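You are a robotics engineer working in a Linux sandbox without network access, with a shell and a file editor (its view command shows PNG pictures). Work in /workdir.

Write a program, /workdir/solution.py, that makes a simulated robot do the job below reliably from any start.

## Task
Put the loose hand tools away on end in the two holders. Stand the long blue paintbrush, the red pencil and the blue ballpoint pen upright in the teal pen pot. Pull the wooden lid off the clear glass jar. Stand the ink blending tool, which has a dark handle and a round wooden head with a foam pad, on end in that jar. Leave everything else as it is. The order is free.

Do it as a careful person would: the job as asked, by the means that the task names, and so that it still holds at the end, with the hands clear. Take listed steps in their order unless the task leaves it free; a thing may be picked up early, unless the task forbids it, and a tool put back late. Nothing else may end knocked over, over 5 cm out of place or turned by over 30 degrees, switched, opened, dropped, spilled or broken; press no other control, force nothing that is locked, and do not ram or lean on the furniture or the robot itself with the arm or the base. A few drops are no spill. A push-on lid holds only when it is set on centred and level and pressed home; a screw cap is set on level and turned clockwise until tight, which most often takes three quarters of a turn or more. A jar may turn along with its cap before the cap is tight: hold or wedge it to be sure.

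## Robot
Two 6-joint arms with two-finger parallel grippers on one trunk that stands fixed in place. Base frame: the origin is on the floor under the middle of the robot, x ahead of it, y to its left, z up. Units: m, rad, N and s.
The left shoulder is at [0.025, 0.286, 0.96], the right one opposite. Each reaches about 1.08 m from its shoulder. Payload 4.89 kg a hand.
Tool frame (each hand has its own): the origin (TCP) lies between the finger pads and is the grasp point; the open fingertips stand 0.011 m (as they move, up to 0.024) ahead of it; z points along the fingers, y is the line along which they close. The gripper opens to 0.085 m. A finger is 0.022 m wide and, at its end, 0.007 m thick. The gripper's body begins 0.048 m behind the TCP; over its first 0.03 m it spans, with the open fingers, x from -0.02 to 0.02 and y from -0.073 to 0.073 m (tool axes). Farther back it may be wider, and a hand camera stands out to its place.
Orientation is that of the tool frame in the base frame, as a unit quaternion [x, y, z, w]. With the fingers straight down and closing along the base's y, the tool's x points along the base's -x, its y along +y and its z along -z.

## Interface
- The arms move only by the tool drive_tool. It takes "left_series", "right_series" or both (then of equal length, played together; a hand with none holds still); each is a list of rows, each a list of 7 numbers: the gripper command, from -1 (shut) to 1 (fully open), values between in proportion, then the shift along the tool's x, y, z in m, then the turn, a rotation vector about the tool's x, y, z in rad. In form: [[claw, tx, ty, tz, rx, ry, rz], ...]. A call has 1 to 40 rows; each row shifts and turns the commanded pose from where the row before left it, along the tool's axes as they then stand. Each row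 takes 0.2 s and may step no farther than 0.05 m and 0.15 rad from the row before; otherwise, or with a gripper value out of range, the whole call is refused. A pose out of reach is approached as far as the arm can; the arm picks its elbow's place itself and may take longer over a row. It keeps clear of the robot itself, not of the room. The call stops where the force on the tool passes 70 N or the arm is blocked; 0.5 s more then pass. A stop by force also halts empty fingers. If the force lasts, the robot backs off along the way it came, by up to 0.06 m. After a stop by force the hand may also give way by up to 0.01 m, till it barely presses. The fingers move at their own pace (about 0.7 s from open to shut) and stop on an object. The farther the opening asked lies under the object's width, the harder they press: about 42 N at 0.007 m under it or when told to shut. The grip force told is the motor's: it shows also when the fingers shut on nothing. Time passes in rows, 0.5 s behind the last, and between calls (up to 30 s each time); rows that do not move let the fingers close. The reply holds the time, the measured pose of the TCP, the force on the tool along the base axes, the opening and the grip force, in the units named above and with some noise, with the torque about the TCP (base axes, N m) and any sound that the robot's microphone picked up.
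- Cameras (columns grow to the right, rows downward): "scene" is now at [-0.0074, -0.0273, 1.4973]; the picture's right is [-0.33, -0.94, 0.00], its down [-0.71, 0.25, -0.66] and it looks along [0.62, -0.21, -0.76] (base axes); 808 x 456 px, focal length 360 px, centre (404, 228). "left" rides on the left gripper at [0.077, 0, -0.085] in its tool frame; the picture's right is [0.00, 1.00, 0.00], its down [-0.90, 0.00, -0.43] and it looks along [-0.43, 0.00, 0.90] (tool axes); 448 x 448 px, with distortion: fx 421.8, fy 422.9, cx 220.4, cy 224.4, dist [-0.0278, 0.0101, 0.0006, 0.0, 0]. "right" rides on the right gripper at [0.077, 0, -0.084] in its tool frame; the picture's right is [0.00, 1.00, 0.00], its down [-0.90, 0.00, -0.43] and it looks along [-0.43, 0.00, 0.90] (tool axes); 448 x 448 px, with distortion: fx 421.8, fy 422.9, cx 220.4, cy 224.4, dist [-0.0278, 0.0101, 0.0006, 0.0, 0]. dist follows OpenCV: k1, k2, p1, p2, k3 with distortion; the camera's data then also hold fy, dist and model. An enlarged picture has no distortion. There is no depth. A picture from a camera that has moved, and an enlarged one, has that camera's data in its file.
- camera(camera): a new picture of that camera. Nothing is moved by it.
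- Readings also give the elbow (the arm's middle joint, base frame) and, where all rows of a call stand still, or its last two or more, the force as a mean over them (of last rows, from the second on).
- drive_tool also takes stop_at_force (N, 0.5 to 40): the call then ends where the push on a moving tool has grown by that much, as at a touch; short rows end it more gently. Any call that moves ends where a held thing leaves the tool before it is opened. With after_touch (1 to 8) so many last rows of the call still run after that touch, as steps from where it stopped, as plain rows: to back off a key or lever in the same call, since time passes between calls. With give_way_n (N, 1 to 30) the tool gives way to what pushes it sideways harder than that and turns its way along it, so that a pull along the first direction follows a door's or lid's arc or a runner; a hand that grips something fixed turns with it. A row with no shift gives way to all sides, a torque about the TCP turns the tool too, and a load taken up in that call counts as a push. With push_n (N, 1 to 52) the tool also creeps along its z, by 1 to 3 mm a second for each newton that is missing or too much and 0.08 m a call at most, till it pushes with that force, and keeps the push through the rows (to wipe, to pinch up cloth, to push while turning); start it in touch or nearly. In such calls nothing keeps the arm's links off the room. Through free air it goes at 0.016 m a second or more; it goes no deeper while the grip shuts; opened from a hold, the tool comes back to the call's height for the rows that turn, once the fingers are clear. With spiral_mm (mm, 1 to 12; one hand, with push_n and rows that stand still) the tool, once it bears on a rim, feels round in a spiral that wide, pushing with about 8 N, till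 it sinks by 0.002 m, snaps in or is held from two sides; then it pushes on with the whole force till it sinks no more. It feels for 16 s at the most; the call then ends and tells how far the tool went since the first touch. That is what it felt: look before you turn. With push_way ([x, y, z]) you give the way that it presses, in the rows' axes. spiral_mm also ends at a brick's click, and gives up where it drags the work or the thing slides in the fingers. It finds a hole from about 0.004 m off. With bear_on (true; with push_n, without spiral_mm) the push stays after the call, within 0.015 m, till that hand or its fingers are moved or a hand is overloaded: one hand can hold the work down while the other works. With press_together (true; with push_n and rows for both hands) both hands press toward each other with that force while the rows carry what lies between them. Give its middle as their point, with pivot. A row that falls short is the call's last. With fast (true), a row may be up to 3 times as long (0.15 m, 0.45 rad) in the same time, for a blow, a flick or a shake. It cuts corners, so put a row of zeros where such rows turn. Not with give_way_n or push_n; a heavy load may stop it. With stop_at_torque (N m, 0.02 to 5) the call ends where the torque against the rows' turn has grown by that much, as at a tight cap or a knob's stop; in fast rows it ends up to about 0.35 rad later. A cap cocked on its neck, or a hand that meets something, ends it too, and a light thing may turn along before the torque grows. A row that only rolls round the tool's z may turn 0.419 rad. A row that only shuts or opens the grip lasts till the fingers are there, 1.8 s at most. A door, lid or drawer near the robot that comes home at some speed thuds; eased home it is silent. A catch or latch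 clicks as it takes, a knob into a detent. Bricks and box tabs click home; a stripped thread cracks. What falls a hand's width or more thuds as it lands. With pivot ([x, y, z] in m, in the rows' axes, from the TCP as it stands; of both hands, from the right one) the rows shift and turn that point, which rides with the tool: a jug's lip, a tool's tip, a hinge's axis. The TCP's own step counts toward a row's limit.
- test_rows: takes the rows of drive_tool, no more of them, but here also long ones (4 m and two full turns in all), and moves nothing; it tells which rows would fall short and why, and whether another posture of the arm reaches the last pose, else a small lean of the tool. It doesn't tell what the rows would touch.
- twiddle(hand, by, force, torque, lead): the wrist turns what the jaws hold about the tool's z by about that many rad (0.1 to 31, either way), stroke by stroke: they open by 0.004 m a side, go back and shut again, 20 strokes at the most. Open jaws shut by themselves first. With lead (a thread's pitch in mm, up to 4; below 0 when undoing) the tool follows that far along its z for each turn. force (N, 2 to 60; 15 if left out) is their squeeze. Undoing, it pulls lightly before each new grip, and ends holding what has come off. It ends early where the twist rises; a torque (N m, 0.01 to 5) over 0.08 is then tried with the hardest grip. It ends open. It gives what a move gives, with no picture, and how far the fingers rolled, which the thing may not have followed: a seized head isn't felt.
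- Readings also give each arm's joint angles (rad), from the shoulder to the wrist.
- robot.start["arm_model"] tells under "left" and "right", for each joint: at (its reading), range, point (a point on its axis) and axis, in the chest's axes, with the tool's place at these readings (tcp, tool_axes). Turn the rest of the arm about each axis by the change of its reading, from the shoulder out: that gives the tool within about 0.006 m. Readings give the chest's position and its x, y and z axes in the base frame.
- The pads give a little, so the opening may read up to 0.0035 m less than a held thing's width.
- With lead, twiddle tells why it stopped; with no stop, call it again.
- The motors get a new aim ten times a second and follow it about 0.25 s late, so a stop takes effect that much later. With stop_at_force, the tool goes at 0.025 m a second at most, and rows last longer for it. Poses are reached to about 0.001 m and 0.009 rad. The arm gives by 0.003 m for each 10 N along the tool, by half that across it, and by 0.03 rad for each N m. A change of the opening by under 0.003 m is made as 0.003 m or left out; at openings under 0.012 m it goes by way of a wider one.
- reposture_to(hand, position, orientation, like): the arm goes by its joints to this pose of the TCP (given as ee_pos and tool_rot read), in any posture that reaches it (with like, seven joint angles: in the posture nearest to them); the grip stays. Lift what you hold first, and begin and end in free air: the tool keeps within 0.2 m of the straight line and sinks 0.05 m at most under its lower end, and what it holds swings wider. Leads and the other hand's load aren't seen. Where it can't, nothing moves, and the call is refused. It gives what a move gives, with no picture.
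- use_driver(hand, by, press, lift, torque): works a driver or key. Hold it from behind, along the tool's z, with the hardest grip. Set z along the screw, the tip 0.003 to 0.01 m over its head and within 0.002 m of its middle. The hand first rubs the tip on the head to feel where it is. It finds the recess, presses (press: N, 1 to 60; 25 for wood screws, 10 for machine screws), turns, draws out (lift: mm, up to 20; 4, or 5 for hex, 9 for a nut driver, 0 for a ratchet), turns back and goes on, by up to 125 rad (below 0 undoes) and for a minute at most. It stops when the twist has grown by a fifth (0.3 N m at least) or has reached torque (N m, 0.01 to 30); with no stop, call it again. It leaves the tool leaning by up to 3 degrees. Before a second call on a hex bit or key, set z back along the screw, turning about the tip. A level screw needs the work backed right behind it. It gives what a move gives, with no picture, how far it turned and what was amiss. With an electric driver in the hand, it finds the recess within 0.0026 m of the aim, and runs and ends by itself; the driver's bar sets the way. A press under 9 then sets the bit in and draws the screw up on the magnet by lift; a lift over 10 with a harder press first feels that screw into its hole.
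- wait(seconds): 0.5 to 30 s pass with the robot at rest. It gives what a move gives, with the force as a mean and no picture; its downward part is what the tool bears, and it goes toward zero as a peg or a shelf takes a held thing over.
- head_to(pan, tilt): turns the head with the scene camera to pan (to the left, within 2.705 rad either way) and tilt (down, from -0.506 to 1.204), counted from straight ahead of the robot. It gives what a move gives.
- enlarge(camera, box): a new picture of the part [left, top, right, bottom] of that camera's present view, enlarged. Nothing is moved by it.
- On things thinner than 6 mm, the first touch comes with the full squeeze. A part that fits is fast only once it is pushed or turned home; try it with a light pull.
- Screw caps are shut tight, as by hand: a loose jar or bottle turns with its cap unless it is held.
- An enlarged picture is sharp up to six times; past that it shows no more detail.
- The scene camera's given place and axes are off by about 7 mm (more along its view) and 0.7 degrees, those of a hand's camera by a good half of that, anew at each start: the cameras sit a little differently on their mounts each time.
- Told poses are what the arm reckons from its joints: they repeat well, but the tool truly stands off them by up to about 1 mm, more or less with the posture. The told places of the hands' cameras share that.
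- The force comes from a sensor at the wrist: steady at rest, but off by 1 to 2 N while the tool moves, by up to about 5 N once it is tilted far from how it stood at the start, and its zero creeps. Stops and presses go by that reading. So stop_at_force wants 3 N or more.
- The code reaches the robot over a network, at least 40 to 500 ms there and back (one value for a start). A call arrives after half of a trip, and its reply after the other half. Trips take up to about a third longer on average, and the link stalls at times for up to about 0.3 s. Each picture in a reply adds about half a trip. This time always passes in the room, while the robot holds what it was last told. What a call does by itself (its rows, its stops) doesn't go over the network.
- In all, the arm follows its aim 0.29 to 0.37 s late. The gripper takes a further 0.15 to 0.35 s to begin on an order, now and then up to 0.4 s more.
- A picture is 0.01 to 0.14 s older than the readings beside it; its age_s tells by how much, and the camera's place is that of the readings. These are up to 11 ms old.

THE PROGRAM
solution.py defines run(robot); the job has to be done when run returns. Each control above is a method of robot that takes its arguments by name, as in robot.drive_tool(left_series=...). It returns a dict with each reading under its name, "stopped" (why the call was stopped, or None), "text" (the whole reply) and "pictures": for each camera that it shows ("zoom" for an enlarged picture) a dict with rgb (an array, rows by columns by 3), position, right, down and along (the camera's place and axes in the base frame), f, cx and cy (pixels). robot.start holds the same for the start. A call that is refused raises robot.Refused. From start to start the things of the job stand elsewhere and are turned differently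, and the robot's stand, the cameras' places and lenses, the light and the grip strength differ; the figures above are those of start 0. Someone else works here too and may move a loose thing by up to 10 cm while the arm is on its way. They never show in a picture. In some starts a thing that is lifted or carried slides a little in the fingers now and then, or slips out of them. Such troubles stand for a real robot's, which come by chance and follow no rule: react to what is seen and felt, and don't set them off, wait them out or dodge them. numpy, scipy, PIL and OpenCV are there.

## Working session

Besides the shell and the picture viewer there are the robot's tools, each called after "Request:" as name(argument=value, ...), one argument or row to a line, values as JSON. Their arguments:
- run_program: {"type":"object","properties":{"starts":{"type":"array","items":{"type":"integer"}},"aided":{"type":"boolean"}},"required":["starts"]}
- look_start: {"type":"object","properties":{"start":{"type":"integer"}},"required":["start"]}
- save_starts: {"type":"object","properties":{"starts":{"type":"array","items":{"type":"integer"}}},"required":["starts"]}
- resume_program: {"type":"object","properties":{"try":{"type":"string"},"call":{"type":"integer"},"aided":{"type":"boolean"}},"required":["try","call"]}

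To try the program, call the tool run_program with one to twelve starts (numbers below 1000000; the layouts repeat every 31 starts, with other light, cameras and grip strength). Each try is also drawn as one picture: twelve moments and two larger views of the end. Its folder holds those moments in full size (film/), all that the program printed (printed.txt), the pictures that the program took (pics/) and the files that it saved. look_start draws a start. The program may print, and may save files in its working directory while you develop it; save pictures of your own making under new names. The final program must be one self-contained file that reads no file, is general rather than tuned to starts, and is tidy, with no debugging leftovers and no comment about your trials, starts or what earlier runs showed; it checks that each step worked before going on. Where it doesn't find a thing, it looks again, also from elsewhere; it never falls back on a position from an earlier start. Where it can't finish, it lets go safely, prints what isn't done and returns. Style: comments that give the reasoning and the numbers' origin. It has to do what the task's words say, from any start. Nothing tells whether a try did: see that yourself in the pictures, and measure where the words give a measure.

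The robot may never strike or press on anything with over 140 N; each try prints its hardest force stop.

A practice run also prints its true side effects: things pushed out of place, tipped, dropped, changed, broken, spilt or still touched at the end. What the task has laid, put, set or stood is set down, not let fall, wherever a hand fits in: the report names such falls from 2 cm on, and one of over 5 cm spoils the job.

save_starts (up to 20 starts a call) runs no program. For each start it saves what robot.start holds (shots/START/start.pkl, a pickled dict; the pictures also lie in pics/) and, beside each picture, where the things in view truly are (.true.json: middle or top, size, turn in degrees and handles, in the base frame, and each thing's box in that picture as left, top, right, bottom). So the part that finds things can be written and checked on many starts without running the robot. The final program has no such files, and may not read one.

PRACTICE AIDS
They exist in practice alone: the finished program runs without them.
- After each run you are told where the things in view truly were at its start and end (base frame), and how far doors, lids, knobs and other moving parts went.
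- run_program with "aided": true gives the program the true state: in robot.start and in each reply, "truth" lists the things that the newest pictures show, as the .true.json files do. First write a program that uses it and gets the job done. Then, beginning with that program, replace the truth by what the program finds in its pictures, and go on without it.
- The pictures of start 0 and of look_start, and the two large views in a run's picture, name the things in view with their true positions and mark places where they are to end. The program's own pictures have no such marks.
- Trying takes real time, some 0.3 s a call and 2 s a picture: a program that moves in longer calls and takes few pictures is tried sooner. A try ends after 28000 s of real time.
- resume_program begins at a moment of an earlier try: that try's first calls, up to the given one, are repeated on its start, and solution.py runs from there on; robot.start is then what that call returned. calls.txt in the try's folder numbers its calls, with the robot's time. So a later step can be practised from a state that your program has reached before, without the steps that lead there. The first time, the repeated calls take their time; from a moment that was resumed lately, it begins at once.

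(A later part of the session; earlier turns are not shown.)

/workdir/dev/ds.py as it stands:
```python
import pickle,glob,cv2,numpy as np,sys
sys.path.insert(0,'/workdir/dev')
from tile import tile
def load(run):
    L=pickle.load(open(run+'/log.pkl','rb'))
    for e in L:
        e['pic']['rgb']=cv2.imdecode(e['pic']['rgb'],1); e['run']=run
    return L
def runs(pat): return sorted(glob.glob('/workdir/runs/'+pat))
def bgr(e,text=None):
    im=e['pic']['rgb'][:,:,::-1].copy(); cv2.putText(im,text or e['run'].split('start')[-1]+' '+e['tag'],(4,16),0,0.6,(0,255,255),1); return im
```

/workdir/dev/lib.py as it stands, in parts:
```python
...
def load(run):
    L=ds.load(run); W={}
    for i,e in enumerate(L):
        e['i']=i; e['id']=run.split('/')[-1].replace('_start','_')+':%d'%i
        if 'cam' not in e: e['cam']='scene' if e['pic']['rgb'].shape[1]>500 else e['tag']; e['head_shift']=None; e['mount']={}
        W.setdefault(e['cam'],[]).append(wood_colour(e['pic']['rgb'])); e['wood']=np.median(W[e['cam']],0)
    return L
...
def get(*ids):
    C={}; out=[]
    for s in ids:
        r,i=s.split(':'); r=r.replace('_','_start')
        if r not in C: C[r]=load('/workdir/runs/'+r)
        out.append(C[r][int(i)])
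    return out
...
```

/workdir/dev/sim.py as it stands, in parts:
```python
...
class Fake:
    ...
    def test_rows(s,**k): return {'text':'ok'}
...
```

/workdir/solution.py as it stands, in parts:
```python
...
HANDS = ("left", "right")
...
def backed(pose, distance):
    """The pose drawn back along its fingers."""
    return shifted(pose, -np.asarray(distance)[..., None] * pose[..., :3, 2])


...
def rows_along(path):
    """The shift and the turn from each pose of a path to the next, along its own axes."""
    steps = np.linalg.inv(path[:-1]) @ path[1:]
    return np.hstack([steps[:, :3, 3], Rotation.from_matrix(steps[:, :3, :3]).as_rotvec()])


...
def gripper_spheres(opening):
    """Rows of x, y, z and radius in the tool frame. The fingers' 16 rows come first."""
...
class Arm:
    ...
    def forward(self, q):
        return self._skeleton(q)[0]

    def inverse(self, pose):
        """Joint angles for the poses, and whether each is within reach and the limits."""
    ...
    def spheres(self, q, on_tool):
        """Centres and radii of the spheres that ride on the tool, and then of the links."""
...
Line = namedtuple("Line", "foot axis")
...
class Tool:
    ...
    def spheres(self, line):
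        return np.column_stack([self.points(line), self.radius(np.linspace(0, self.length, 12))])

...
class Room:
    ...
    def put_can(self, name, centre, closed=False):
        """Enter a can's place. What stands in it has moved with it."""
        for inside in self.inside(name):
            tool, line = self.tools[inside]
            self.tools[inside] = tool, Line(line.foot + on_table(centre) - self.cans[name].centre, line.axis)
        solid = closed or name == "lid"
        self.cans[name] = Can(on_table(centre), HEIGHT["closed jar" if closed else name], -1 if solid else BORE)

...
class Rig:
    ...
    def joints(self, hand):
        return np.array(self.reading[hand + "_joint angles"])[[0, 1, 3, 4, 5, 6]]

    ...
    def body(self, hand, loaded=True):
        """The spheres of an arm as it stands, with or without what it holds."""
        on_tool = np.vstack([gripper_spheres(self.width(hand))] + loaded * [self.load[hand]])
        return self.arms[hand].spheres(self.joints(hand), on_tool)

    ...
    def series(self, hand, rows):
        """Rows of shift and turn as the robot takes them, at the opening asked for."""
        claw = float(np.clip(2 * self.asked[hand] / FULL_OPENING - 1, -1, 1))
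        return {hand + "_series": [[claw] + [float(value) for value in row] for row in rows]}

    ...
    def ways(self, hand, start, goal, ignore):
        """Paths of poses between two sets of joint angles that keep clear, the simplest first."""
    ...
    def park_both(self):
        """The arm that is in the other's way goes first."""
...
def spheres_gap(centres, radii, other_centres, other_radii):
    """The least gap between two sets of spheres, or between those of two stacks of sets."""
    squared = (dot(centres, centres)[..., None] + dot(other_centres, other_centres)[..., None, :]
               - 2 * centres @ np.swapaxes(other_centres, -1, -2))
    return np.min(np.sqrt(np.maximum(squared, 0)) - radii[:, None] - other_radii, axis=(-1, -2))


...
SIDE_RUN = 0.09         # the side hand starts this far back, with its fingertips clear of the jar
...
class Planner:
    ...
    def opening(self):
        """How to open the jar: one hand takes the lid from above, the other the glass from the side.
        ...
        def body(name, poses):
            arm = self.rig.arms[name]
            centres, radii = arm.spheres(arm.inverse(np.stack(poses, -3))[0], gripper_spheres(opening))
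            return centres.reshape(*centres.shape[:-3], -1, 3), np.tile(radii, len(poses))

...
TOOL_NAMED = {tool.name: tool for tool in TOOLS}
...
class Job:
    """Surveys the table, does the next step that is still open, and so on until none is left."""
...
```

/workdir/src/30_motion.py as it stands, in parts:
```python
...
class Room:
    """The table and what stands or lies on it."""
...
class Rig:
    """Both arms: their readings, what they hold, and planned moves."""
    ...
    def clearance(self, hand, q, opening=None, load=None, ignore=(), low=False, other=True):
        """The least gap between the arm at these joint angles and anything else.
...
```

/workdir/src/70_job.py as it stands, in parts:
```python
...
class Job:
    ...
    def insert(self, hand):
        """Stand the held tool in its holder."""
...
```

Request:
run_program(
  starts=[201,202,204,205,206,208,210,211],
  aided=true,
)

```text
start 201: the program ran to its end; ended at 843 s after 389 calls; force stops 0; side effects: none; picture: runs/019_start201/film.png
truly, at the start (base frame, m): art brush middle [0.73, 0.073, 0.765], turned 113.0 degrees; teal pen pot middle [0.826, -0.096, 0.809], turned -81.0 degrees; pencil middle [0.685, -0.09, 0.764], turned 26.0 degrees; pen middle [0.668, -0.348, 0.765], turned -74.0 degrees; glass storage jar middle [0.808, -0.327, 0.807], turned -40.0 degrees; ink blending tool middle [0.744, 0.31, 0.775], turned -90.0 degrees; lid middle [0.808, -0.327, 0.857], turned -40.0 degrees
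truly, at the end (base frame, m): art brush middle [0.804, -0.118, 0.856], turned -130.0 degrees; teal pen pot middle [0.824, -0.095, 0.809], turned -81.0 degrees; pencil middle [0.855, -0.098, 0.849], turned -17.0 degrees; pen middle [0.81, -0.072, 0.834], turned -64.0 degrees; glass storage jar middle [0.81, -0.327, 0.807], turned -40.0 degrees; ink blending tool middle [0.807, -0.324, 0.805], turned -157.0 degrees; lid middle [0.779, -0.51, 0.773], turned -40.0 degrees
truly, parts that move: press crank turns from 0 (shut) to 360 (open) degrees: 0 at the start, 0 to 0 on the way, 0 at the end; bottom page margin turns from -150 (shut) to 150 (open) degrees: 0 at the start, 0 to 0 on the way, 0 at the end; lower page margin turns from -150 (shut) to 150 (open) degrees: -0 at the start, -0 to -0 on the way, -0 at the end; embossing folder lid turns from 0 (shut) to 78 (open) degrees: -0 at the start, -0 to -0 on the way, -0 at the end; press bed slides from 0 (shut) to 165 (open) mm: 0 at the start, 0 to 0 on the way, 0 at the end
Could not put the jar back in its place: the jar is not in the right hand
The job is done.
calls 389 pics 79 real 1178 cpu 117

start 202: the program ran to its end; ended at 983 s after 470 calls; force stops 0; side effects: none; picture: runs/019_start202/film.png
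truly, at the start (base frame, m): art brush middle [0.632, -0.003, 0.765], turned 54.0 degrees; teal pen pot middle [0.78, -0.255, 0.809], turned 154.0 degrees; pencil middle [0.826, -0.09, 0.764], turned -89.0 degrees; pen middle [0.638, -0.29, 0.765], turned -80.0 degrees; glass storage jar middle [0.695, -0.454, 0.807], turned -103.0 degrees; ink blending tool middle [0.744, 0.26, 0.775], turned -90.0 degrees; lid middle [0.695, -0.454, 0.857], turned -103.0 degrees
truly, at the end (base frame, m): art brush middle [0.749, -0.251, 0.856], turned 177.0 degrees; teal pen pot middle [0.78, -0.255, 0.809], turned 154.0 degrees; pencil middle [0.779, -0.286, 0.849], turned -91.0 degrees; pen middle [0.78, -0.228, 0.834], turned -98.0 degrees; glass storage jar middle [0.696, -0.454, 0.807], turned -103.0 degrees; ink blending tool middle [0.683, -0.448, 0.805], turned -170.0 degrees
truly, parts that move: embossing folder lid turns from 0 (shut) to 78 (open) degrees: -0 at the start, -0 to -0 on the way, -0 at the end; press bed slides from 0 (shut) to 165 (open) mm: 0 at the start, 0 to 0 on the way, 0 at the end; press crank turns from 0 (shut) to 360 (open) degrees: 0 at the start, 0 to 0 on the way, 0 at the end; bottom page margin turns from -150 (shut) to 150 (open) degrees: 0 at the start, 0 to 0 on the way, 0 at the end; lower page margin turns from -150 (shut) to 150 (open) degrees: -0 at the start, -0 to -0 on the way, -0 at the end; dotted tape end turns from -70 (shut) to 70 (open) degrees: -0 at the start, -0 to -0 on the way, -0 at the end
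Could not stand the pen in the pot: the right arm was stopped: stopped in row 6 (right hand): the held thing left the tool; the commanded pose is now the measured one
Could not stand the paintbrush in the pot: the paintbrush is not where it was
Could not stand the paintbrush in the pot: no clear way for the left arm
The job is done.
calls 470 pics 92 real 1416 cpu 147

start 204: the program ran to its end; ended at 975 s after 465 calls; force stops 0; side effects: none; picture: runs/019_start204/film.png
truly, at the start (base frame, m): art brush middle [0.757, 0.112, 0.765], turned 95.0 degrees; teal pen pot middle [0.769, -0.139, 0.809], turned -82.0 degrees; pencil middle [0.672, 0.116, 0.764], turned -96.0 degrees; pen middle [0.75, -0.59, 0.765], turned -144.0 degrees; glass storage jar middle [0.797, -0.431, 0.807], turned -117.0 degrees; ink blending tool middle [0.744, 0.26, 0.775], turned -90.0 degrees; lid middle [0.797, -0.431, 0.857], turned -117.0 degrees
truly, at the end (base frame, m): art brush middle [0.736, -0.157, 0.875], turned -147.0 degrees; teal pen pot middle [0.768, -0.139, 0.809], turned -82.0 degrees; pencil middle [0.795, -0.156, 0.849], turned -36.0 degrees; pen middle [0.768, -0.112, 0.833], turned -97.0 degrees; glass storage jar middle [0.797, -0.43, 0.807], turned -117.0 degrees; ink blending tool middle [0.8, -0.428, 0.805], turned 174.0 degrees
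truly, parts that move: embossing folder lid turns from 0 (shut) to 78 (open) degrees: -0 at the start, -0 to -0 on the way, -0 at the end; press crank turns from 0 (shut) to 360 (open) degrees: 0 at the start, 0 to 0 on the way, 0 at the end; press bed slides from 0 (shut) to 165 (open) mm: 0 at the start, 0 to 0 on the way, 0 at the end; bottom page margin turns from -150 (shut) to 150 (open) degrees: 0 at the start, 0 to 0 on the way, 0 at the end; lower page margin turns from -150 (shut) to 150 (open) degrees: -0 at the start, -0 to -0 on the way, -0 at the end; leaf tape end turns from -70 (shut) to 70 (open) degrees: 0 at the start, 0 to 0 on the way, 0 at the end
Could not pull the lid off the jar: no clear way for the left arm
Could not put the jar back in its place: the jar is not in the right hand
Could not stand the ink blending tool in the jar: the ink blending tool cannot be brought into the jar
The job is done.
calls 465 pics 95 real 1395 cpu 166

start 205: the program ran to its end; ended at 780 s after 401 calls; force stops 0; side effects: none; picture: runs/019_start205/film.png
truly, at the start (base frame, m): art brush middle [0.853, 0.293, 0.765], turned -179.0 degrees; teal pen pot middle [0.872, 0.162, 0.809], turned -175.0 degrees; pencil middle [0.712, 0.053, 0.764], turned 98.0 degrees; pen middle [0.825, -0.514, 0.765], turned 58.0 degrees; glass storage jar middle [0.727, -0.183, 0.807], turned -105.0 degrees; ink blending tool middle [0.794, 0.36, 0.775], turned -90.0 degrees; lid middle [0.727, -0.183, 0.857], turned -105.0 degrees
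truly, at the end (base frame, m): art brush middle [0.901, 0.152, 0.856], turned -22.0 degrees; teal pen pot middle [0.872, 0.162, 0.809], turned -174.0 degrees; pencil middle [0.846, 0.146, 0.849], turned -148.0 degrees; pen middle [0.887, 0.184, 0.834], turned -114.0 degrees; glass storage jar middle [0.728, -0.184, 0.807], turned -105.0 degrees; ink blending tool middle [0.736, -0.184, 0.805], turned -126.0 degrees
truly, parts that move: bottom page margin turns from -150 (shut) to 150 (open) degrees: 0 at the start, 0 to 0 on the way, 0 at the end; lower page margin turns from -150 (shut) to 150 (open) degrees: -0 at the start, -0 to -0 on the way, -0 at the end; embossing folder lid turns from 0 (shut) to 78 (open) degrees: -0 at the start, -0 to -0 on the way, -0 at the end; press bed slides from 0 (shut) to 165 (open) mm: 0 at the start, 0 to 0 on the way, 0 at the end; press crank turns from 0 (shut) to 360 (open) degrees: 0 at the start, 0 to 0 on the way, 0 at the end; punch catch drawer slides from 0 (shut) to 100 (open) mm: 0 at the start, 0 to 0 on the way, 0 at the end
Could not stand the pen in the pot: the right arm was stopped: stopped in row 6 (right hand): the held thing left the tool; the commanded pose is now the measured one
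Could not stand the pen in the pot: the pen is not where it was
The job is done.
calls 401 pics 83 real 1132 cpu 122

start 206: the program ran to its end; ended at 908 s after 453 calls; force stops 0; side effects: none; picture: runs/019_start206/film.png
truly, at the start (base frame, m): art brush middle [0.762, 0.06, 0.765], turned 82.0 degrees; teal pen pot middle [0.801, -0.121, 0.809], turned 144.0 degrees; pencil middle [0.637, 0.037, 0.764], turned -29.0 degrees; pen middle [0.634, -0.452, 0.765], turned -101.0 degrees; glass storage jar middle [0.727, -0.453, 0.807], turned -156.0 degrees; ink blending tool middle [0.744, 0.26, 0.775], turned -90.0 degrees; lid middle [0.727, -0.453, 0.857], turned -156.0 degrees
truly, at the end (base frame, m): art brush middle [0.829, -0.111, 0.857], turned 17.0 degrees; teal pen pot middle [0.8, -0.119, 0.809], turned 145.0 degrees; pencil middle [0.801, -0.151, 0.849], turned -77.0 degrees; pen middle [0.788, -0.096, 0.834], turned -74.0 degrees; glass storage jar middle [0.729, -0.453, 0.807], turned -155.0 degrees; ink blending tool middle [0.73, -0.45, 0.805], turned -168.0 degrees
truly, parts that move: embossing folder lid turns from 0 (shut) to 78 (open) degrees: -0 at the start, -0 to -0 on the way, -0 at the end; press bed slides from 0 (shut) to 165 (open) mm: 0 at the start, 0 to 0 on the way, 0 at the end; press crank turns from 0 (shut) to 360 (open) degrees: 0 at the start, 0 to 0 on the way, 0 at the end; bottom page margin turns from -150 (shut) to 150 (open) degrees: 0 at the start, 0 to 0 on the way, 0 at the end; lower page margin turns from -150 (shut) to 150 (open) degrees: -0 at the start, -0 to -0 on the way, -0 at the end
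Could not pull the lid off the jar: no clear way for the left arm
Could not stand the pencil in the pot: the right hand met something too soon on its way down
The job is done.
calls 453 pics 86 real 1332 cpu 138

start 208: the program ran to its end; ended at 673 s after 342 calls; force stops 0; side effects: none; picture: runs/019_start208/film.png
truly, at the start (base frame, m): art brush middle [0.838, 0.201, 0.765], turned -7.0 degrees; teal pen pot middle [0.863, -0.15, 0.809], turned -146.0 degrees; pencil middle [0.673, -0.059, 0.764], turned -50.0 degrees; pen middle [0.668, -0.485, 0.765], turned -113.0 degrees; glass storage jar middle [0.689, -0.205, 0.807], turned -22.0 degrees; ink blending tool middle [0.794, 0.26, 0.775], turned -90.0 degrees; lid middle [0.689, -0.205, 0.857], turned -22.0 degrees
truly, at the end (base frame, m): art brush middle [0.894, -0.167, 0.875], turned -29.0 degrees; teal pen pot middle [0.864, -0.15, 0.809], turned -146.0 degrees; pencil middle [0.838, -0.166, 0.849], turned -156.0 degrees; pen middle [0.864, -0.122, 0.834], turned -101.0 degrees; glass storage jar middle [0.69, -0.204, 0.807], turned -22.0 degrees; ink blending tool middle [0.687, -0.204, 0.805], turned 173.0 degrees
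truly, parts that move: embossing folder lid turns from 0 (shut) to 78 (open) degrees: -0 at the start, -0 to -0 on the way, -0 at the end; press bed slides from 0 (shut) to 165 (open) mm: 0 at the start, 0 to 0 on the way, 0 at the end; press crank turns from 0 (shut) to 360 (open) degrees: 0 at the start, 0 to 0 on the way, 0 at the end; bottom page margin turns from -150 (shut) to 150 (open) degrees: 0 at the start, 0 to 0 on the way, 0 at the end; lower page margin turns from -150 (shut) to 150 (open) degrees: -0 at the start, -0 to -0 on the way, -0 at the end; dotted tape end turns from -70 (shut) to 70 (open) degrees: -0 at the start, -0 to -0 on the way, -0 at the end
The job is done.
calls 342 pics 69 real 1019 cpu 103

start 210: the program ran to its end; ended at 857 s after 430 calls; force stops 0; side effects: none; picture: runs/019_start210/film.png
truly, at the start (base frame, m): art brush middle [0.895, 0.114, 0.765], turned -95.0 degrees; teal pen pot middle [0.672, -0.017, 0.809], turned 20.0 degrees; pencil middle [0.701, 0.159, 0.764], turned -85.0 degrees; pen middle [0.762, -0.115, 0.765], turned 178.0 degrees; glass storage jar middle [0.868, -0.396, 0.807], turned -7.0 degrees; ink blending tool middle [0.794, 0.36, 0.775], turned -90.0 degrees; lid middle [0.868, -0.396, 0.857], turned -7.0 degrees
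truly, at the end (base frame, m): art brush middle [0.667, 0.013, 0.856], turned 93.0 degrees; teal pen pot middle [0.671, -0.018, 0.809], turned 20.0 degrees; pencil middle [0.687, -0.044, 0.848], turned -59.0 degrees; pen middle [0.657, 0.006, 0.834], turned -57.0 degrees; glass storage jar middle [0.87, -0.396, 0.807], turned -6.0 degrees; ink blending tool middle [0.872, -0.386, 0.805], turned -141.0 degrees
truly, parts that move: bottom page margin turns from -150 (shut) to 150 (open) degrees: 0 at the start, 0 to 0 on the way, 0 at the end; lower page margin turns from -150 (shut) to 150 (open) degrees: -0 at the start, -0 to -0 on the way, -0 at the end; leaf tape end turns from -70 (shut) to 70 (open) degrees: 0 at the start, 0 to 0 on the way, 0 at the end; embossing folder lid turns from 0 (shut) to 78 (open) degrees: -0 at the start, -0 to -0 on the way, -0 at the end; press bed slides from 0 (shut) to 165 (open) mm: 0 at the start, 0 to 0 on the way, 0 at the end
Could not pull the lid off the jar: no clear way for the left arm
Could not stand the pen in the pot: the left arm was stopped: stopped in row 10 (left hand): the held thing left the tool; the commanded pose is now the measured one
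The job is done.
calls 430 pics 85 real 1218 cpu 121

start 211: the program ran to its end; ended at 854 s after 364 calls; force stops 0; side effects: none; picture: runs/019_start211/film.png
truly, at the start (base frame, m): art brush middle [0.793, 0.017, 0.765], turned 91.0 degrees; teal pen pot middle [0.679, -0.086, 0.809], turned 92.0 degrees; pencil middle [0.692, 0.028, 0.764], turned -27.0 degrees; pen middle [0.694, -0.252, 0.765], turned 137.0 degrees; glass storage jar middle [0.783, -0.466, 0.807], turned -34.0 degrees; ink blending tool middle [0.794, 0.31, 0.775], turned -90.0 degrees
truly, at the end (base frame, m): art brush middle [0.649, -0.076, 0.856], turned 159.0 degrees; teal pen pot middle [0.677, -0.088, 0.809], turned 92.0 degrees; pencil middle [0.704, -0.073, 0.849], turned 20.0 degrees; pen middle [0.665, -0.11, 0.834], turned 60.0 degrees; glass storage jar middle [0.784, -0.466, 0.807], turned -34.0 degrees; ink blending tool middle [0.785, -0.464, 0.805], turned -157.0 degrees; lid middle [0.706, -0.628, 0.773], turned -34.0 degrees
truly, parts that move: press crank turns from 0 (shut) to 360 (open) degrees: 0 at the start, 0 to 0 on the way, 0 at the end; bottom page margin turns from -150 (shut) to 150 (open) degrees: 0 at the start, 0 to 0 on the way, 0 at the end; lower page margin turns from -150 (shut) to 150 (open) degrees: -0 at the start, -0 to -0 on the way, -0 at the end; leaf tape end turns from -70 (shut) to 70 (open) degrees: 0 at the start, 0 to 0 on the way, 0 at the end; embossing folder lid turns from 0 (shut) to 78 (open) degrees: -0 at the start, -0 to -0 on the way, -0 at the end; press bed slides from 0 (shut) to 165 (open) mm: 0 at the start, 0 to 0 on the way, 0 at the end
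The job is done.
calls 364 pics 74 real 1168 cpu 112
```

```bash
cd /workdir
cat > dev/why.py <<'E'
import sys,glob
n=int(sys.argv[2]) if len(sys.argv)>2 else 6
for run in sorted(glob.glob('/workdir/runs/'+sys.argv[1]+'*')):
    L=open(run+'/trace.txt').read().split('\n')
    for i,l in enumerate(L):
        if 'TROUBLE' in l and 'TROUBLE' not in L[i-1]:
            print('==',run.split('/')[-1])
            for x in [x for x in L[max(0,i-2*n):i+1] if 'force on the tool' not in x][-n-1:]: print('  ',x[:150])
E
python dev/why.py 019 5
```

```text
== 019_start201
    97   200   can jar [0.81] [0.6538 0.0295] err[-2.2 -0.5] reach 0.2
   102   209 pic 27 right take_jar
   102   209   can jar [0.84] [0.6556 0.0311] err[-0.4  1.1] reach 0.03
   104   218   feel right False short [ 0.1 -0.3 -0.6] last 32 F [-0.8  0.3  0.4]
   105   221   grip right 0.000 -> 0.0053
   105   221 TROUBLE in return_jar the jar is not in the right hand
== 019_start202
   185   393 pic 42 right pick
   185   393   again pen 0.95 err[2.2 0.6] moved [0.6 0.1 0. ]
   188   400   feel right True short [ 0.2 -0.3  5.5] last 10 F [ 0.1 -0.5  1.3]
   190   404   grip right 0.000 -> 0.0100
   191   405   stop stopped in row 6 (right hand): the held thing left the tool; []
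   191   405 TROUBLE in pick the right arm was stopped: stopped in row 6 (right hand): the held thing left the tool; the commanded pose is now the measur
== 019_start202
   320   680   tools paintb 0.98 err[0.1 1.6] 0.6s
   322   685   handover paintbrush right @0.085 t0.0 f1 [ 0.626  -0.0475  0.8199] slant -0.85 roll 3.1 5.0s
   322   685 PICK paintbrush 
   325   694 pic 66 right pick
   325   694   again paintbrush 0.37 err[-32.8 -39.8] moved [10.  -7.4  0. ]
   325   694 TROUBLE in pick the paintbrush is not where it was
== 019_start202
   353   753 TAKE paintbrush  
   358   765   feel right False short [ 0.1 -0.2  0.2] last 5 F [-0.2 -0.1  0.7]
   359   767   grip right 0.000 -> 0.0092
   360   768   grip left 0.031 -> 0.0312
   363   775 INSERT right
   377   781 TROUBLE in insert no clear way for the left arm
== 019_start204
    66   116 pic 22 right take_jar
    66   116   can closed jar [0.87] [ 0.7971 -0.4318] err[ 0.1 -0.8] reach 0.03
    68   123   feel right False short [ 0.2 -0.2  0.9] last 23 F [0.5 0.1 0.4]
    69   126   grip right 0.000 -> 0.0801
    72   136   feel right True short [-0.9 -0.1 16. ] last 32 F [ 0.4  0.7 -1.7]
    84   136 TROUBLE in open_jar no clear way for the left arm
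== 019_start204
   131   251   can jar [0.83] [ 0.7018 -0.245 ] err[-1.2 -1. ] reach 0.2
   136   257 pic 32 right take_jar
   136   257   can jar [0.68] [ 0.7049 -0.245 ] err[ 1.9 -1. ] reach 0.03
   138   267   feel right False short [-0.3 -0.9 -0.4] last 32 F [0.4 0.1 0.8]
   139   269   grip right 0.000 -> 0.0000
   139   269 TROUBLE in return_jar the jar is not in the right hand
== 019_start204
   198   394   grip left 0.056 -> 0.0561
   201   400 INSERT right
   206   414 pic 44 left watch
   206   414   can jar [0.91] [ 0.798  -0.4324] err[ 1.  -2.4] reach 0.12
   206   414   held ink blending tool 0.96 foot moved [-4.   0.  -2.3] swing 0.9 err[ 0.3 -6.4  0.3] prior err[-3.  -5.5 -2. ]
   208   419 TROUBLE in insert the ink blending tool cannot be brought into the jar
== 019_start205
   163   309 pic 37 right pick
   163   309   again pen 0.94 err[-2.4  1.2] moved [ 0.1 -0.1  0. ]
   166   316   feel right True short [-0.1 -0.1  5.4] last 10 F [-0.4 -0.1  1. ]
   168   319   grip right 0.000 -> 0.0101
   171   323   stop stopped in row 6 (right hand): the held thing left the tool; []
   171   323 TROUBLE in put_away the right arm was stopped: stopped in row 6 (right hand): the held thing left the tool; the commanded pose is now the me
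== 019_start205
   189   352   tools pen 0.97 err[-2.3  1. ] 1.0s
   191   356   handover pen right @0.048 t0.0 f-1 [ 0.7572 -0.3055  0.8371] slant -0.85 roll 4.7 3.4s
   191   356 PICK pen 
   194   363 pic 43 right pick
   194   363   again pen 0.13 err[-34.3 -43.7] moved [-10.1   7.4   0. ]
   194   363 TROUBLE in pick the pen is not where it was
== 019_start206
    66   106 pic 22 right take_jar
    66   106   can closed jar [0.86] [ 0.7288 -0.4521] err[1.8 0.9] reach 0.03
    68   114   feel right False short [ 0.3 -0.1 -0.1] last 23 F [0.1 0.2 1. ]
    69   116   grip right 0.000 -> 0.0792
    72   127   feel right True short [-0.   0.4 15.9] last 32 F [-0.4  0.3 -1. ]
    84   127 TROUBLE in open_jar no clear way for the left arm
== 019_start206
   293   568 INSERT right
   298   578 pic 57 left watch
   298   578   can pot [0.74] [ 0.8027 -0.1201] err[ 1.7 -0.1] reach 0.12
   298   578   held pencil 0.63 foot moved [-1.3  0.   0.8] swing 0.9 err[ 0.6  0.6 21.3] prior err[ 0.5  0.7 21.3]
   302   592   feel right True short [ 0.2  0.7 38.9] last 36 F [-0.6 -0.1  0.7]
   303   596 TROUBLE in insert the right hand met something too soon on its way down
== 019_start210
    66   107 pic 22 right take_jar
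    66   107   can closed jar [0.89] [ 0.8677 -0.3958] err[-0.3  0.2] reach 0.03
    68   114   feel right False short [ 0.5 -1.   0.2] last 23 F [0.4 0.4 1.4]
    69   117   grip right 0.000 -> 0.0800
    72   128   feel right True short [-0.1 -0.2 15.8] last 32 F [ 0.7 -0.1 -1.2]
    84   128 TROUBLE in open_jar no clear way for the left arm
== 019_start210
   219   419 pic 47 left pick
   219   419   again pen 0.95 err[-1.8 -2. ] moved [-0.1 -1.6  0. ]
   222   426   feel left True short [-0.   0.   4.9] last 10 F [0.5 0.6 0.8]
   224   429   grip left 0.000 -> 0.0099
   227   434   stop stopped in row 10 (left hand): the held thing left the tool; []
   227   434 TROUBLE in put_away the left arm was stopped: stopped in row 10 (left hand): the held thing left the tool; the commanded pose is now the mea
```

```bash
cd /workdir; for r in runs/019_*; do echo "== $r"; awk '/PUT_AWAY paintbrush/{f=1} f' $r/trace.txt | grep -E "handover|held|can pot.*0.12|upright paint|feel .* last 36" | tail -6 | head -5 | cut -c11-150; done
```

```text
== runs/019_start201
  handover paintbrush right @0.085 t0.0 f-1 [0.73   0.0467 0.8514] slant -0.85 roll 1.6 6.1s
  can pot [0.71] [ 0.8262 -0.0919] err[2.2 3.1] reach 0.12
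  held paintbrush 0.96 foot moved [-1.4  0.  -1.7] swing 0.8 err[-0.2 -0.   0.8] prior err[0.3 0.1 0.7]
  feel left True short [-0.2  0.2 19.2] last 36 F [ 4.5 -0.3  0.5]
  upright paintbrush 0.48 lean 36 err[ 0.7 -0.1 -1.1] prior err[ 20.6 -10.2  18.6]
== runs/019_start202
  handover paintbrush left @0.085 t0.3 f1 [0.676  0.3591 0.8221] slant -0.85 roll 3.1 3.2s
  can pot [0.8] [ 0.7757 -0.2571] err[-4.3 -2.1] reach 0.12
  held paintbrush 0.78 foot moved [3.9 0.  0.4] swing 1.2 err[ 0.8  0.2 -0.5] prior err[ 0.5  0.6 -3.2]
  feel right True short [ 0.1 -0.4 15.5] last 36 F [ 1.2 -1.3  0.9]
  upright paintbrush 0.7 lean 35 err[ 2.3 -1.2  0.1] prior err[  0.6 -20.6  18.6]
== runs/019_start204
  held paintbrush 0.95 foot moved [2.1 0.  2.3] swing 1.1 err[ 1.2 -0.4  0.8] prior err[ 0.3 -0.7  0.7]
  feel left True short [ 0.3 -0.1 19. ] last 36 F [1.9 1.7 1.2]
  upright paintbrush 0.6 lean 10 err[ 0.9  2.8 -0.3] prior err[ 1.8 -0.6 -0.4]
  upright paintbrush 0.63 lean 10 err[ 0.7  2.  -0.4] prior err[ 0.9  2.8 -0.3]
  upright paintbrush 0.7 lean 12 err[ 3.  -2.1 -0.8] prior err[ 0.7  2.  -0.4]
== runs/019_start205
  can pot [0.77] [0.8726 0.1624] err[0.6 0.4] reach 0.12
  held paintbrush 0.92 foot moved [-0.   0.  -1.3] swing 0.5 err[ 0.4 -0.3  1.8] prior err[ 0.4 -0.3  0.9]
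  feel right True short [-0.1  0.3 19.9] last 36 F [-0.1 -1.   1.6]
  upright paintbrush 0.4 lean 33 err[ 2.5 -8.2  2.1] prior err[ 1.5 -8.  18.6]
  upright paintbrush 0.38 lean 32 err[ 4.3 -7.9  3.1] prior err[ 2.5 -8.2  2.1]
== runs/019_start206
  handover paintbrush right @0.085 t0.0 f1 [0.7183 0.0562 0.8199] slant 0.55 roll 0.0 4.7s
  can pot [0.84] [ 0.8054 -0.1162] err[5.4 2.8] reach 0.12
  held paintbrush 0.98 foot moved [-5.5  0.   3.2] swing 2.0 err[ 1.8 -0.9  3.1] prior err[-0.2  0.3  3.1]
  feel left True short [-0.4 -0.5 21.2] last 36 F [-0.5  0.7  0.5]
  upright paintbrush 0.52 lean 35 err[ 1.6 -0.1 -0.9] prior err[ 2.9  9.9 17.6]
== runs/019_start208
  handover paintbrush left @0.085 t0.0 f1 [0.8071 0.2093 0.8747] slant 0.55 roll 1.6 3.3s
  can pot [0.8] [ 0.8658 -0.1476] err[1.8 2.4] reach 0.12
  held paintbrush 0.98 foot moved [ 0.4  0.  -0.7] swing 0.4 err[1.2 0.5 1.3] prior err[1.2 0.5 0.9]
  feel right True short [-0.2  0.4 19.1] last 36 F [-0.4  0.2  2.2]
  upright paintbrush 0.77 lean 11 err[ 1.3 -0.4 -0.6] prior err[ 0.3 -0.1 -0.4]
== runs/019_start210
  handover paintbrush left @0.085 t0.0 f1 [0.83   0.1133 0.8514] slant 0.55 roll 0.0 2.2s
  can pot [0.72] [ 0.6719 -0.0154] err[-0.1  1.6] reach 0.12
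  held paintbrush 0.91 foot moved [-2.7  0.   1. ] swing 1.5 err[ 1.  -0.5  0.6] prior err[ 1.2 -0.7  0.1]
  feel right True short [-0.1  0.4 18.7] last 36 F [-0.2 -1.5  1.8]
  upright paintbrush 0.65 lean 34 err[-0.2  0.1  0.9] prior err[21.   0.5 18.6]
== runs/019_start211
  handover paintbrush right @0.085 t0.0 f1 [0.7898 0.0062 0.8199] slant 0.55 roll 0.0 5.2s
  can pot [0.76] [ 0.6772 -0.0898] err[ 0.2 -1.8] reach 0.12
  held paintbrush 0.83 foot moved [-3.3  0.   1.9] swing 1.7 err[ 0.5 -0.2 -1.7] prior err[ 0.1 -0.5 -1.8]
  feel left True short [-0.1 -0.7 16.2] last 36 F [-0.4  0.3  0.4]
  upright paintbrush 0.68 lean 35 err[ 2.1  0.8 -0.1] prior err[11.2 16.7 18.6]
```

```bash
cd /workdir; for r in 204 206 210; do sed -n 73,75p runs/019_start$r/calls.txt | cut -c1-600; grep opening runs/019_start$r/trace.txt | cut -c1-200; done; grep -h opening runs/019_start20[1258]/trace.txt runs/019_start211/trace.txt| cut -c1-200; sed -n 366,367p runs/019_start202/calls.txt | cut -c1-400
```

```text
73 137.9 s test_rows
74 138.2 s test_rows
75 138.4 s test_rows
 63   110   opening ('right', 'tilt 0.00', [array([ 0.7972, -0.4314]), array([ 0.705, -0.245]), array([ 0.705, -0.245])]) 1.0s
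100   174   opening ('left', 'tilt 0.25', [array([ 0.704 , -0.2462])]) 0.4s
73 127.8 s test_rows
74 128.1 s test_rows
75 128.6 s test_rows
 63   100   opening ('right', 'tilt 0.00', [array([ 0.7279, -0.4519]), array([ 0.7174, -0.3485]), array([ 0.707, -0.245])]) 1.8s
100   160   opening ('left', 'tilt 0.25', [array([ 0.7065, -0.2453])]) 0.5s
73 129.0 s test_rows
74 129.2 s test_rows
75 129.4 s test_rows
 63   102   opening ('right', 'tilt 0.00', [array([ 0.8668, -0.3953]), array([ 0.73, -0.22]), array([ 0.73, -0.22])]) 0.4s
100   159   opening ('left', 'tilt 0.25', [array([ 0.7292, -0.2201])]) 0.4s
 63   108   opening ('right', 'tilt 0.00', [array([ 0.8076, -0.326 ]), array([0.655, 0.03 ]), array([0.655, 0.03 ])]) 0.7s
 63   104   opening ('right', 'tilt 0.00', [array([ 0.6948, -0.4528]), array([ 0.676, -0.095]), array([ 0.701, -0.045])]) 1.7s
 63   103   opening ('left', 'tilt 0.25', [array([ 0.7251, -0.1826])]) 0.3s
 63   102   opening ('left', 'tilt 0.25', [array([ 0.6884, -0.2061])]) 0.5s
 63   118   opening ('right', 'tilt 0.00', [array([ 0.7826, -0.4672]), array([ 0.851, -0.27 ]), array([0.701, 0.13 ])]) 0.3s
366 781.1 s test_rows
367 781.2 s test_rows
```

```bash
cd /workdir; export OMP_NUM_THREADS=1 OPENBLAS_NUM_THREADS=1; python - <<'E'
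exec(open('dev/lib.py').read())
e=get('019_204:22')[0]
open('/tmp/state.py','w').write('CANS=%r\nTOOLS0=%r\n'%({n:list(map(float,c[0])) for n,c in e['cans'].items()},{n:[list(map(float,x)) for x in l[1]] for n,l in e['tools'].items()}))
E
grep strip runs/019_start204/trace.txt | head -2
cat > dev/x11.py <<'E'

def run(robot):
    np.set_printoptions(precision=3,suppress=True,linewidth=200)
    job=Job(robot); room,rig,pl=job.room,job.rig,job.planner
    room.edge,room.back=0.58,0.859
    for n,c in CANS.items(): room.put_can(n,np.array(c),n=='jar')
    for n,l in TOOLS0.items(): room.tools[n]=TOOL_NAMED[n],Line(*np.array(l))
    plan=pl.opening(); room.put_can('jar',plan.way[-1],True); print(plan.way[-1],plan.side[:3])
    hand='left'; arm=rig.arms[hand]; goal=backed(plan.side,SIDE_RUN)
    print(rig.joints('left'),arm.inverse(goal)[0],rig.joints('right'))
    for path in itertools.islice(rig.ways(hand,rig.joints(hand),arm.inverse(goal)[0],()),2):
        path=path[np.unique(np.linspace(0,len(path)-1,40).round().astype(int))]
        print(robot.test_rows(**rig.series(hand,rows_along(path)))['text'][:500])
        q=arm.inverse(path)[0]; c,r=arm.spheres(q,gripper_spheres(.085)); print((spheres_gap(c,r,*rig.body('right'))*1000).round()[1::2])
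E
cat src/*.py /tmp/state.py dev/x11.py > solution.py
```

```text
  9     6   strip 0.590 0.871
 58    92   strip 0.580 0.859
```

Request:
resume_program(
  try="runs/019_start204",
  call=72,
  aided=true,
)

```text
start 204: the program ran to its end; ended at 139 s after 2 calls; force stops 0; side effects: button jar was pushed out of place; button jar/cap is still touched; picture: runs/020_start204/film.png
truly, at the start (base frame, m): art brush middle [0.757, 0.112, 0.765], turned 95.0 degrees; teal pen pot middle [0.769, -0.139, 0.809], turned -82.0 degrees; pencil middle [0.672, 0.116, 0.764], turned -96.0 degrees; pen middle [0.75, -0.59, 0.765], turned -144.0 degrees; glass storage jar middle [0.797, -0.431, 0.807], turned -117.0 degrees; ink blending tool middle [0.744, 0.26, 0.775], turned -90.0 degrees; lid middle [0.797, -0.431, 0.857], turned -117.0 degrees
truly, at the end (base frame, m): art brush middle [0.757, 0.112, 0.765], turned 95.0 degrees; teal pen pot middle [0.769, -0.139, 0.809], turned -82.0 degrees; pencil middle [0.672, 0.116, 0.764], turned -96.0 degrees; pen middle [0.75, -0.59, 0.765], turned -144.0 degrees; glass storage jar middle [0.704, -0.245, 0.807], turned -117.0 degrees; ink blending tool middle [0.744, 0.26, 0.775], turned -90.0 degrees; lid middle [0.704, -0.245, 0.857], turned -117.0 degrees; bottom page margin middle [0.94, -0.172, 0.762], turned to 0.0 degrees (shut -150.0, open 150.0); lower page margin middle [0.986, -0.171, 0.762], turned to -0.0 degrees (shut -150.0, open 150.0); wax paper sheet middle [1.007, -0.385, 0.762], its own corners [[0.9, -0.406, 0.762], [0.925, -0.456, 0.762], [1.114, -0.362, 0.762], [1.096, -0.324, 0.762]], 100% lying open; black rubber mallet middle [0.935, -0.541, 0.775], turned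 -90.0 degrees; dark brown paper strip middle [1.024, -0.075, 0.763], its own corners [[1.154, 0.004, 0.762], [0.891, -0.149, 0.762], [0.894, -0.154, 0.762], [1.157, -0.001, 0.762]], 100% lying open; brown card offcut middle [0.869, -0.586, 0.76], turned -90.0 degrees; beige camera print card middle [1.0, 0.006, 0.762], turned -90.0 degrees; scrapbook page middle [1.092, -0.17, 0.762], turned -90.0 degrees; teal craft mat middle [1.102, -0.181, 0.761], turned -90.0 degrees
truly, parts that move: embossing folder lid turns from 0 (shut) to 78 (open) degrees: -0 at the start, -0 to -0 on the way, -0 at the end; press crank turns from 0 (shut) to 360 (open) degrees: 0 at the start, 0 to 0 on the way, 0 at the end; press bed slides from 0 (shut) to 165 (open) mm: 0 at the start, 0 to 0 on the way, 0 at the end; bottom page margin turns from -150 (shut) to 150 (open) degrees: 0 at the start, 0 to 0 on the way, 0 at the end; lower page margin turns from -150 (shut) to 150 (open) degrees: -0 at the start, -0 to -0 on the way, -0 at the end
[ 0.705 -0.245  0.76 ] [[ 0.35   0.259  0.9    0.7  ]
 [ 0.094 -0.966  0.241 -0.246]
 [ 0.932  0.    -0.362  0.809]]
[-0.431 -0.084  1.759  1.679  1.574 -0.028] [ 0.978  1.278  0.881  2.856  2.65  -2.33 ] [0.061 0.55  1.583 2.133 1.564 2.51 ]
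left hand would fall short: row 37, 38, 39 (row 37: the arm would meet the robot's body; short by 0.009 m and 0.052 rad; no clear posture reaches the last pose from here; it does with the tool turned by [-0.017, -0.192, -0.175] rad about the base axes)
[443. 443. 441. 439. 436. 391. 328. 263. 199. 137.  83.  57.  73. 113. 110.  98.  88.  82.  62.  50.]
left hand would fall short: row 37, 38, 39 (row 37: the arm would meet the robot's body; short by 0.009 m and 0.052 rad; no clear posture reaches the last pose from here; it does with the tool turned by [-0.017, -0.192, -0.175] rad about the base axes)
[443. 443. 441. 439. 436. 391. 328. 263. 199. 137.  83.  57.  73. 113. 110.  98.  88.  82.  62.  50.]
```

```bash
cd /workdir; cat > dev/x11.py <<'E'

def run(robot):
    import re,pickle
    np.set_printoptions(precision=2,suppress=True,linewidth=200)
    job=Job(robot); rig=job.rig; hand='left'; arm=rig.arms[hand]; q0=rig.joints(hand)
    def ask(q):
        path=arm.forward(np.linspace(q0,q,41))
        return robot.test_rows(**rig.series(hand,rows_along(path)))['text']
    g=np.array([0.978,1.278,0.881,2.856,2.65,-2.33])
    for j in range(6):
        o=[]
        for d in (-.5,-.3,-.15,.15,.3):
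            q=g.copy(); q[j]+=d; t=ask(q); m=re.search(r'row (\d+): ([^;]*)',t)
            o.append('ok' if 'fall short' not in t else m.group(1)+m.group(2)[-5:] if m else '?')
        print(j,o)
E
cat src/*.py dev/x11.py > solution.py
```

```text
(no output)
```

Request:
resume_program(
  try="runs/019_start204",
  call=72,
)

```text
start 204: the program ran to its end; ended at 142 s after 30 calls; force stops 0; side effects: button jar was pushed out of place; button jar/cap is still touched; picture: runs/021_start204/film.png
truly, at the start (base frame, m): art brush middle [0.757, 0.112, 0.765], turned 95.0 degrees; teal pen pot middle [0.769, -0.139, 0.809], turned -82.0 degrees; pencil middle [0.672, 0.116, 0.764], turned -96.0 degrees; pen middle [0.75, -0.59, 0.765], turned -144.0 degrees; glass storage jar middle [0.797, -0.431, 0.807], turned -117.0 degrees; ink blending tool middle [0.744, 0.26, 0.775], turned -90.0 degrees; lid middle [0.797, -0.431, 0.857], turned -117.0 degrees
truly, at the end (base frame, m): art brush middle [0.757, 0.112, 0.765], turned 95.0 degrees; teal pen pot middle [0.769, -0.139, 0.809], turned -82.0 degrees; pencil middle [0.672, 0.116, 0.764], turned -96.0 degrees; pen middle [0.75, -0.59, 0.765], turned -144.0 degrees; glass storage jar middle [0.704, -0.245, 0.807], turned -117.0 degrees; ink blending tool middle [0.744, 0.26, 0.775], turned -90.0 degrees; lid middle [0.704, -0.245, 0.857], turned -117.0 degrees; bottom page margin middle [0.94, -0.172, 0.762], turned to 0.0 degrees (shut -150.0, open 150.0); lower page margin middle [0.986, -0.171, 0.762], turned to -0.0 degrees (shut -150.0, open 150.0); wax paper sheet middle [1.007, -0.385, 0.762], its own corners [[0.9, -0.406, 0.762], [0.925, -0.456, 0.762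], [1.114, -0.362, 0.762], [1.096, -0.324, 0.762]], 100% lying open; black rubber mallet middle [0.935, -0.541, 0.775], turned -90.0 degrees; dark brown paper strip middle [1.024, -0.075, 0.763], its own corners [[1.154, 0.004, 0.762], [0.891, -0.149, 0.762], [0.894, -0.154, 0.762], [1.157, -0.001, 0.762]], 100% lying open; brown card offcut middle [0.869, -0.586, 0.76], turned -90.0 degrees; beige camera print card middle [1.0, 0.006, 0.762], turned -90.0 degrees; scrapbook page middle [1.092, -0.17, 0.762], turned -90.0 degrees; teal craft mat middle [1.102, -0.181, 0.761], turned -90.0 degrees
truly, parts that move: bottom page margin turns from -150 (shut) to 150 (open) degrees: 0 at the start, 0 to 0 on the way, 0 at the end; lower page margin turns from -150 (shut) to 150 (open) degrees: -0 at the start, -0 to -0 on the way, -0 at the end
0 ['37 body', '37 body', '37 body', '29r arm', '27r arm']
1 ['37 body', '35r arm', '33r arm', '37 body', '37 body']
2 ['32r arm', '32r arm', '31r arm', '37 body', '37 body']
3 ['37 body', '32r arm', '31r arm', '32r arm', '33r arm']
4 ['32r arm', '32r arm', '32r arm', '31r arm', '30 body']
5 ['32r arm', '32r arm', '32r arm', '32r arm', '32r arm']
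```

```bash
cd /workdir; cat > dev/x11.py <<'E'

def run(robot):
    import re,pickle
    job=Job(robot); rig=job.rig; rnd=np.random.default_rng(1); out=[]
    rig.park_both()
    for hand in HANDS:
        arm=rig.arms[hand]; q0=rig.joints(hand)
        for i in range(450):
            q=rnd.uniform(arm.limits[:,0],arm.limits[:,1])
            if i%3: q[:3]=q0[:3]+rnd.normal(0,.1,3); q[3]=rnd.uniform(0,3.6)
            else: q[:3]=rnd.uniform([-.8,-.3,.4],[1.3,1.5,2.6]); q[3]=rnd.uniform(0,3.6)
            Q=np.linspace(q0,np.clip(q,*arm.limits.T),41)
            try: t=robot.test_rows(**rig.series(hand,rows_along(arm.forward(Q))))['text']
            except robot.Refused as e: continue
            out.append((hand,Q,t))
    pickle.dump((out,{h:rig.joints(h) for h in HANDS}),open('probe.pkl','wb'))
E
cat src/*.py dev/x11.py > solution.py
```

```text
(no output)
```

Request:
run_program(
  starts=[0],
  aided=true,
)

```text
start 0: the program ran to its end; ended at 133 s after 904 calls; force stops 0; side effects: none; picture: runs/022_start0/film.png
truly, at the start (base frame, m): art brush middle [0.757, 0.169, 0.765], turned 50.0 degrees; teal pen pot middle [0.813, -0.047, 0.809], turned 179.0 degrees; pencil middle [0.659, -0.019, 0.764], turned 116.0 degrees; pen middle [0.683, -0.549, 0.765], turned -156.0 degrees; glass storage jar middle [0.718, -0.233, 0.807], turned -22.0 degrees; ink blending tool middle [0.744, 0.31, 0.775], turned -90.0 degrees; lid middle [0.718, -0.233, 0.857], turned -22.0 degrees
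truly, at the end (base frame, m): art brush middle [0.757, 0.169, 0.765], turned 50.0 degrees; teal pen pot middle [0.813, -0.047, 0.809], turned 179.0 degrees; pencil middle [0.659, -0.019, 0.764], turned 116.0 degrees; pen middle [0.683, -0.549, 0.765], turned -156.0 degrees; glass storage jar middle [0.718, -0.233, 0.807], turned -22.0 degrees; ink blending tool middle [0.744, 0.31, 0.775], turned -90.0 degrees; lid middle [0.718, -0.233, 0.857], turned -22.0 degrees
```

```bash
cd /workdir; export OMP_NUM_THREADS=1 OPENBLAS_NUM_THREADS=1; cat > dev/probe.py <<'E'
exec(open('/workdir/dev/lib.py').read())
import re,pickle,types
out,J=pickle.load(open('/workdir/runs/022_start0/probe.pkl','rb'))
start=pickle.load(open('/workdir/shots/0/start.pkl','rb'))
room=Room(); room.edge=room.back=5; rig=Rig(types.SimpleNamespace(start=start),room); rig.reading=dict(start)
for h in HANDS: rig.reading[h+'_joint angles']=np.insert(J[h],2,0)
G=gripper_spheres(.085); n=len(G)
def selfgap(hand,q):
    c,r=rig.arms[hand].spheres(q,G); o=[]
    for a,b in ((0,9),(9,18),(18,22)):   # upper+elbow, fore, wrist1
        o.append(spheres_gap(c[...,:n,:],r[:n],c[...,n+a:n+b,:],r[n+a:n+b]))
    return np.stack(o,-1)
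rows=[];ok=[];why=Counter()
for hand,Q,t in out:
    m=re.search(r'\(row (\d+): ([^;]*)',t); k=int(m.group(1)) if m else 41; w=m.group(2) if m else 'ok'; why[w]+=1
    cl=rig.clearance(hand,Q)
    good=np.arange(41)<k-1
    ok.append(np.column_stack([selfgap(hand,Q[good]),cl[good]]))
    if m and 'body' in w and cl[:k+1].min()>.008: rows.append((hand,Q[min(k,40)],selfgap(hand,Q[min(k,40)]),cl[min(k,40)]))
if __name__=='__main__':
    print(why); ok=np.vstack(ok); ok=ok[ok[:,3]>.008]; print('ok min',ok.min(0),np.percentile(ok,[.1,.5,1,3],axis=0))
    print(len(rows))
    for h,q,s,c in sorted(rows,key=lambda r:-r[2].min())[:25]: print(h[0],q.round(2),(s*1000).round(),round(c*1000))
    print(np.percentile([r[2].min() for r in rows],[5,25,50,75,90]))
    print(selfgap('left',np.array([0.978,1.278,0.881,2.856,2.65,-2.33])))
E
python dev/probe.py
```

```text
Counter({'ok': 810, "the arm would meet the robot's body": 79, 'the arm would meet the other arm': 9, "the arm can't take that pose from this posture": 2})
ok min [-0.002 -0.036 -0.041  0.008] [[ 0.048 -0.02  -0.018  0.012]
 [ 0.097  0.004  0.007  0.023]
 [ 0.115  0.014  0.017  0.037]
 [ 0.157  0.031  0.031  0.087]]
39
l [-0.62 -0.09  1.82  2.24  2.56  0.67] [384.  29.  28.] 318
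r [-0.48 -0.06  1.68  2.6   2.55  0.82] [392.  28.  27.] 378
l [-0.49 -0.1   1.76  2.66  2.55  0.78] [389.  28.  27.] 351
l [-0.48 -0.09  2.04  2.95  2.59  1.33] [363.  28.  27.] 250
l [ 0.66  0.28  1.09  2.71  2.56 -2.37] [386.  28.  27.] 126
l [-0.49 -0.16  1.62  2.85  2.56  0.89] [377.  27.  26.] 359
r [0.72 0.48 1.62 2.69 2.56 0.97] [386.  27.  25.] 118
l [-0.46  0.45  1.4   2.23  2.57  0.89] [397.  26.  25.] 390
r [-0.34 -0.19  1.64  2.94  2.57  0.78] [371.  27.  25.] 314
r [-0.46 -0.07  1.83  2.51  2.58 -2.16] [393.  26.  24.] 324
r [-0.52 -0.14  1.74  1.72  2.59  0.72] [344.  26.  24.] 322
l [-0.68  0.76  1.13  1.96  2.63 -1.73] [385.  25.  24.] 280
r [0.29 0.59 0.96 1.67 2.58 1.06] [373.  25.  24.] 374
r [-0.4  -0.14  1.86  2.09  2.58  0.96] [378.  26.  24.] 328
l [-0.56 -0.01  1.87  3.07  2.58 -2.33] [360.  26.  24.] 294
l [-0.5  -0.04  1.75  1.82  2.61 -1.89] [379.  25.  24.] 316
l [ 0.19  0.08  2.14  2.17  2.6  -1.94] [336.  24.  24.] 180
l [-0.45 -0.12  1.78  3.27  2.6   1.15] [341.  24.  23.] 352
l [-0.43 -0.11  1.62  1.88  2.65  0.51] [368.  26.  23.] 357
r [-0.33 -0.21  1.74  1.8   2.64 -1.76] [376.  23.  23.] 295
l [-0.43  0.01  1.77  2.95  2.69 -1.49] [319.  25.  22.] 338
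l [-0.46 -0.24  1.79  0.4   2.49  1.38] [169.  22.  31.] 184
r [-0.59 -0.18  1.79  0.6   2.64  1.36] [212.  23.  22.] 183
r [-0.58 -0.09  1.85  3.05  2.6  -2.18] [355.  23.  22.] 308
l [ 0.02  0.97  0.89  0.48  2.59 -1.9 ] [263.  21.  25.] 172
[0.015 0.02  0.023 0.024 0.027]
[0.37  0.021 0.018]
```

```bash
cd /workdir; export OMP_NUM_THREADS=1 OPENBLAS_NUM_THREADS=1; python - <<'E'
__name__='x'
exec(open('dev/probe.py').read())
for h,q,s,c in rows:
    if q[4]<2.53: print(h[0],q.round(2),(s*1000).round(),round(c*1000))
for hand,Q,t in out:
    m=re.search(r'\(row (\d+): ([^;]*)',t)
    if m and 'body' not in m.group(2):
        k=int(m.group(1)); print(m.group(2)[-12:],Q[k].round(2),(rig.clearance(hand,Q[k-1:k+1])*1000).round())
E
```

```text
l [-0.46 -0.24  1.79  0.4   2.49  1.38] [169.  22.  31.] 184
l [-0.31 -0.01  1.62  0.36  2.5  -1.74] [230.  19.  31.] 224
l [-0.44 -0.03  1.69  0.31  2.47 -1.64] [215.  13.  33.] 192
r [-0.64 -0.15  2.2   0.62  1.5  -0.03] [ 7. 94. 59.] 52
r [-0.53 -0.15  1.66  0.25  2.37  0.9 ] [171.  19.  38.] 212
he other arm [ 1.15  0.82  0.66  0.41  1.36 -2.45] [-21. -33.]
this posture [-0.08 -0.23  0.69  2.9   0.57  1.38] [-47. -66.]
he other arm [ 1.16  0.67  0.76  2.06  2.3  -2.38] [28. 12.]
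he other arm [1.01 0.44 1.14 1.97 0.52 0.17] [ 15. -12.]
this posture [ 0.06 -0.15  0.57  3.25  1.12  0.51] [-35. -51.]
he other arm [ 1.04  0.34  1.54  2.55  1.05 -0.79] [-16. -30.]
he other arm [1.22 1.2  0.58 0.86 2.23 2.44] [18. -9.]
he other arm [ 1.19  1.08  0.86  2.49  1.71 -2.01] [17. -7.]
he other arm [ 1.11  0.74  0.54  2.19  2.   -1.27] [ 16. -12.]
he other arm [ 1.01  0.31  1.69  3.29  0.79 -1.5 ] [-20. -35.]
he other arm [ 1.13  0.4   1.35  2.23  2.19 -0.15] [-24. -35.]
```

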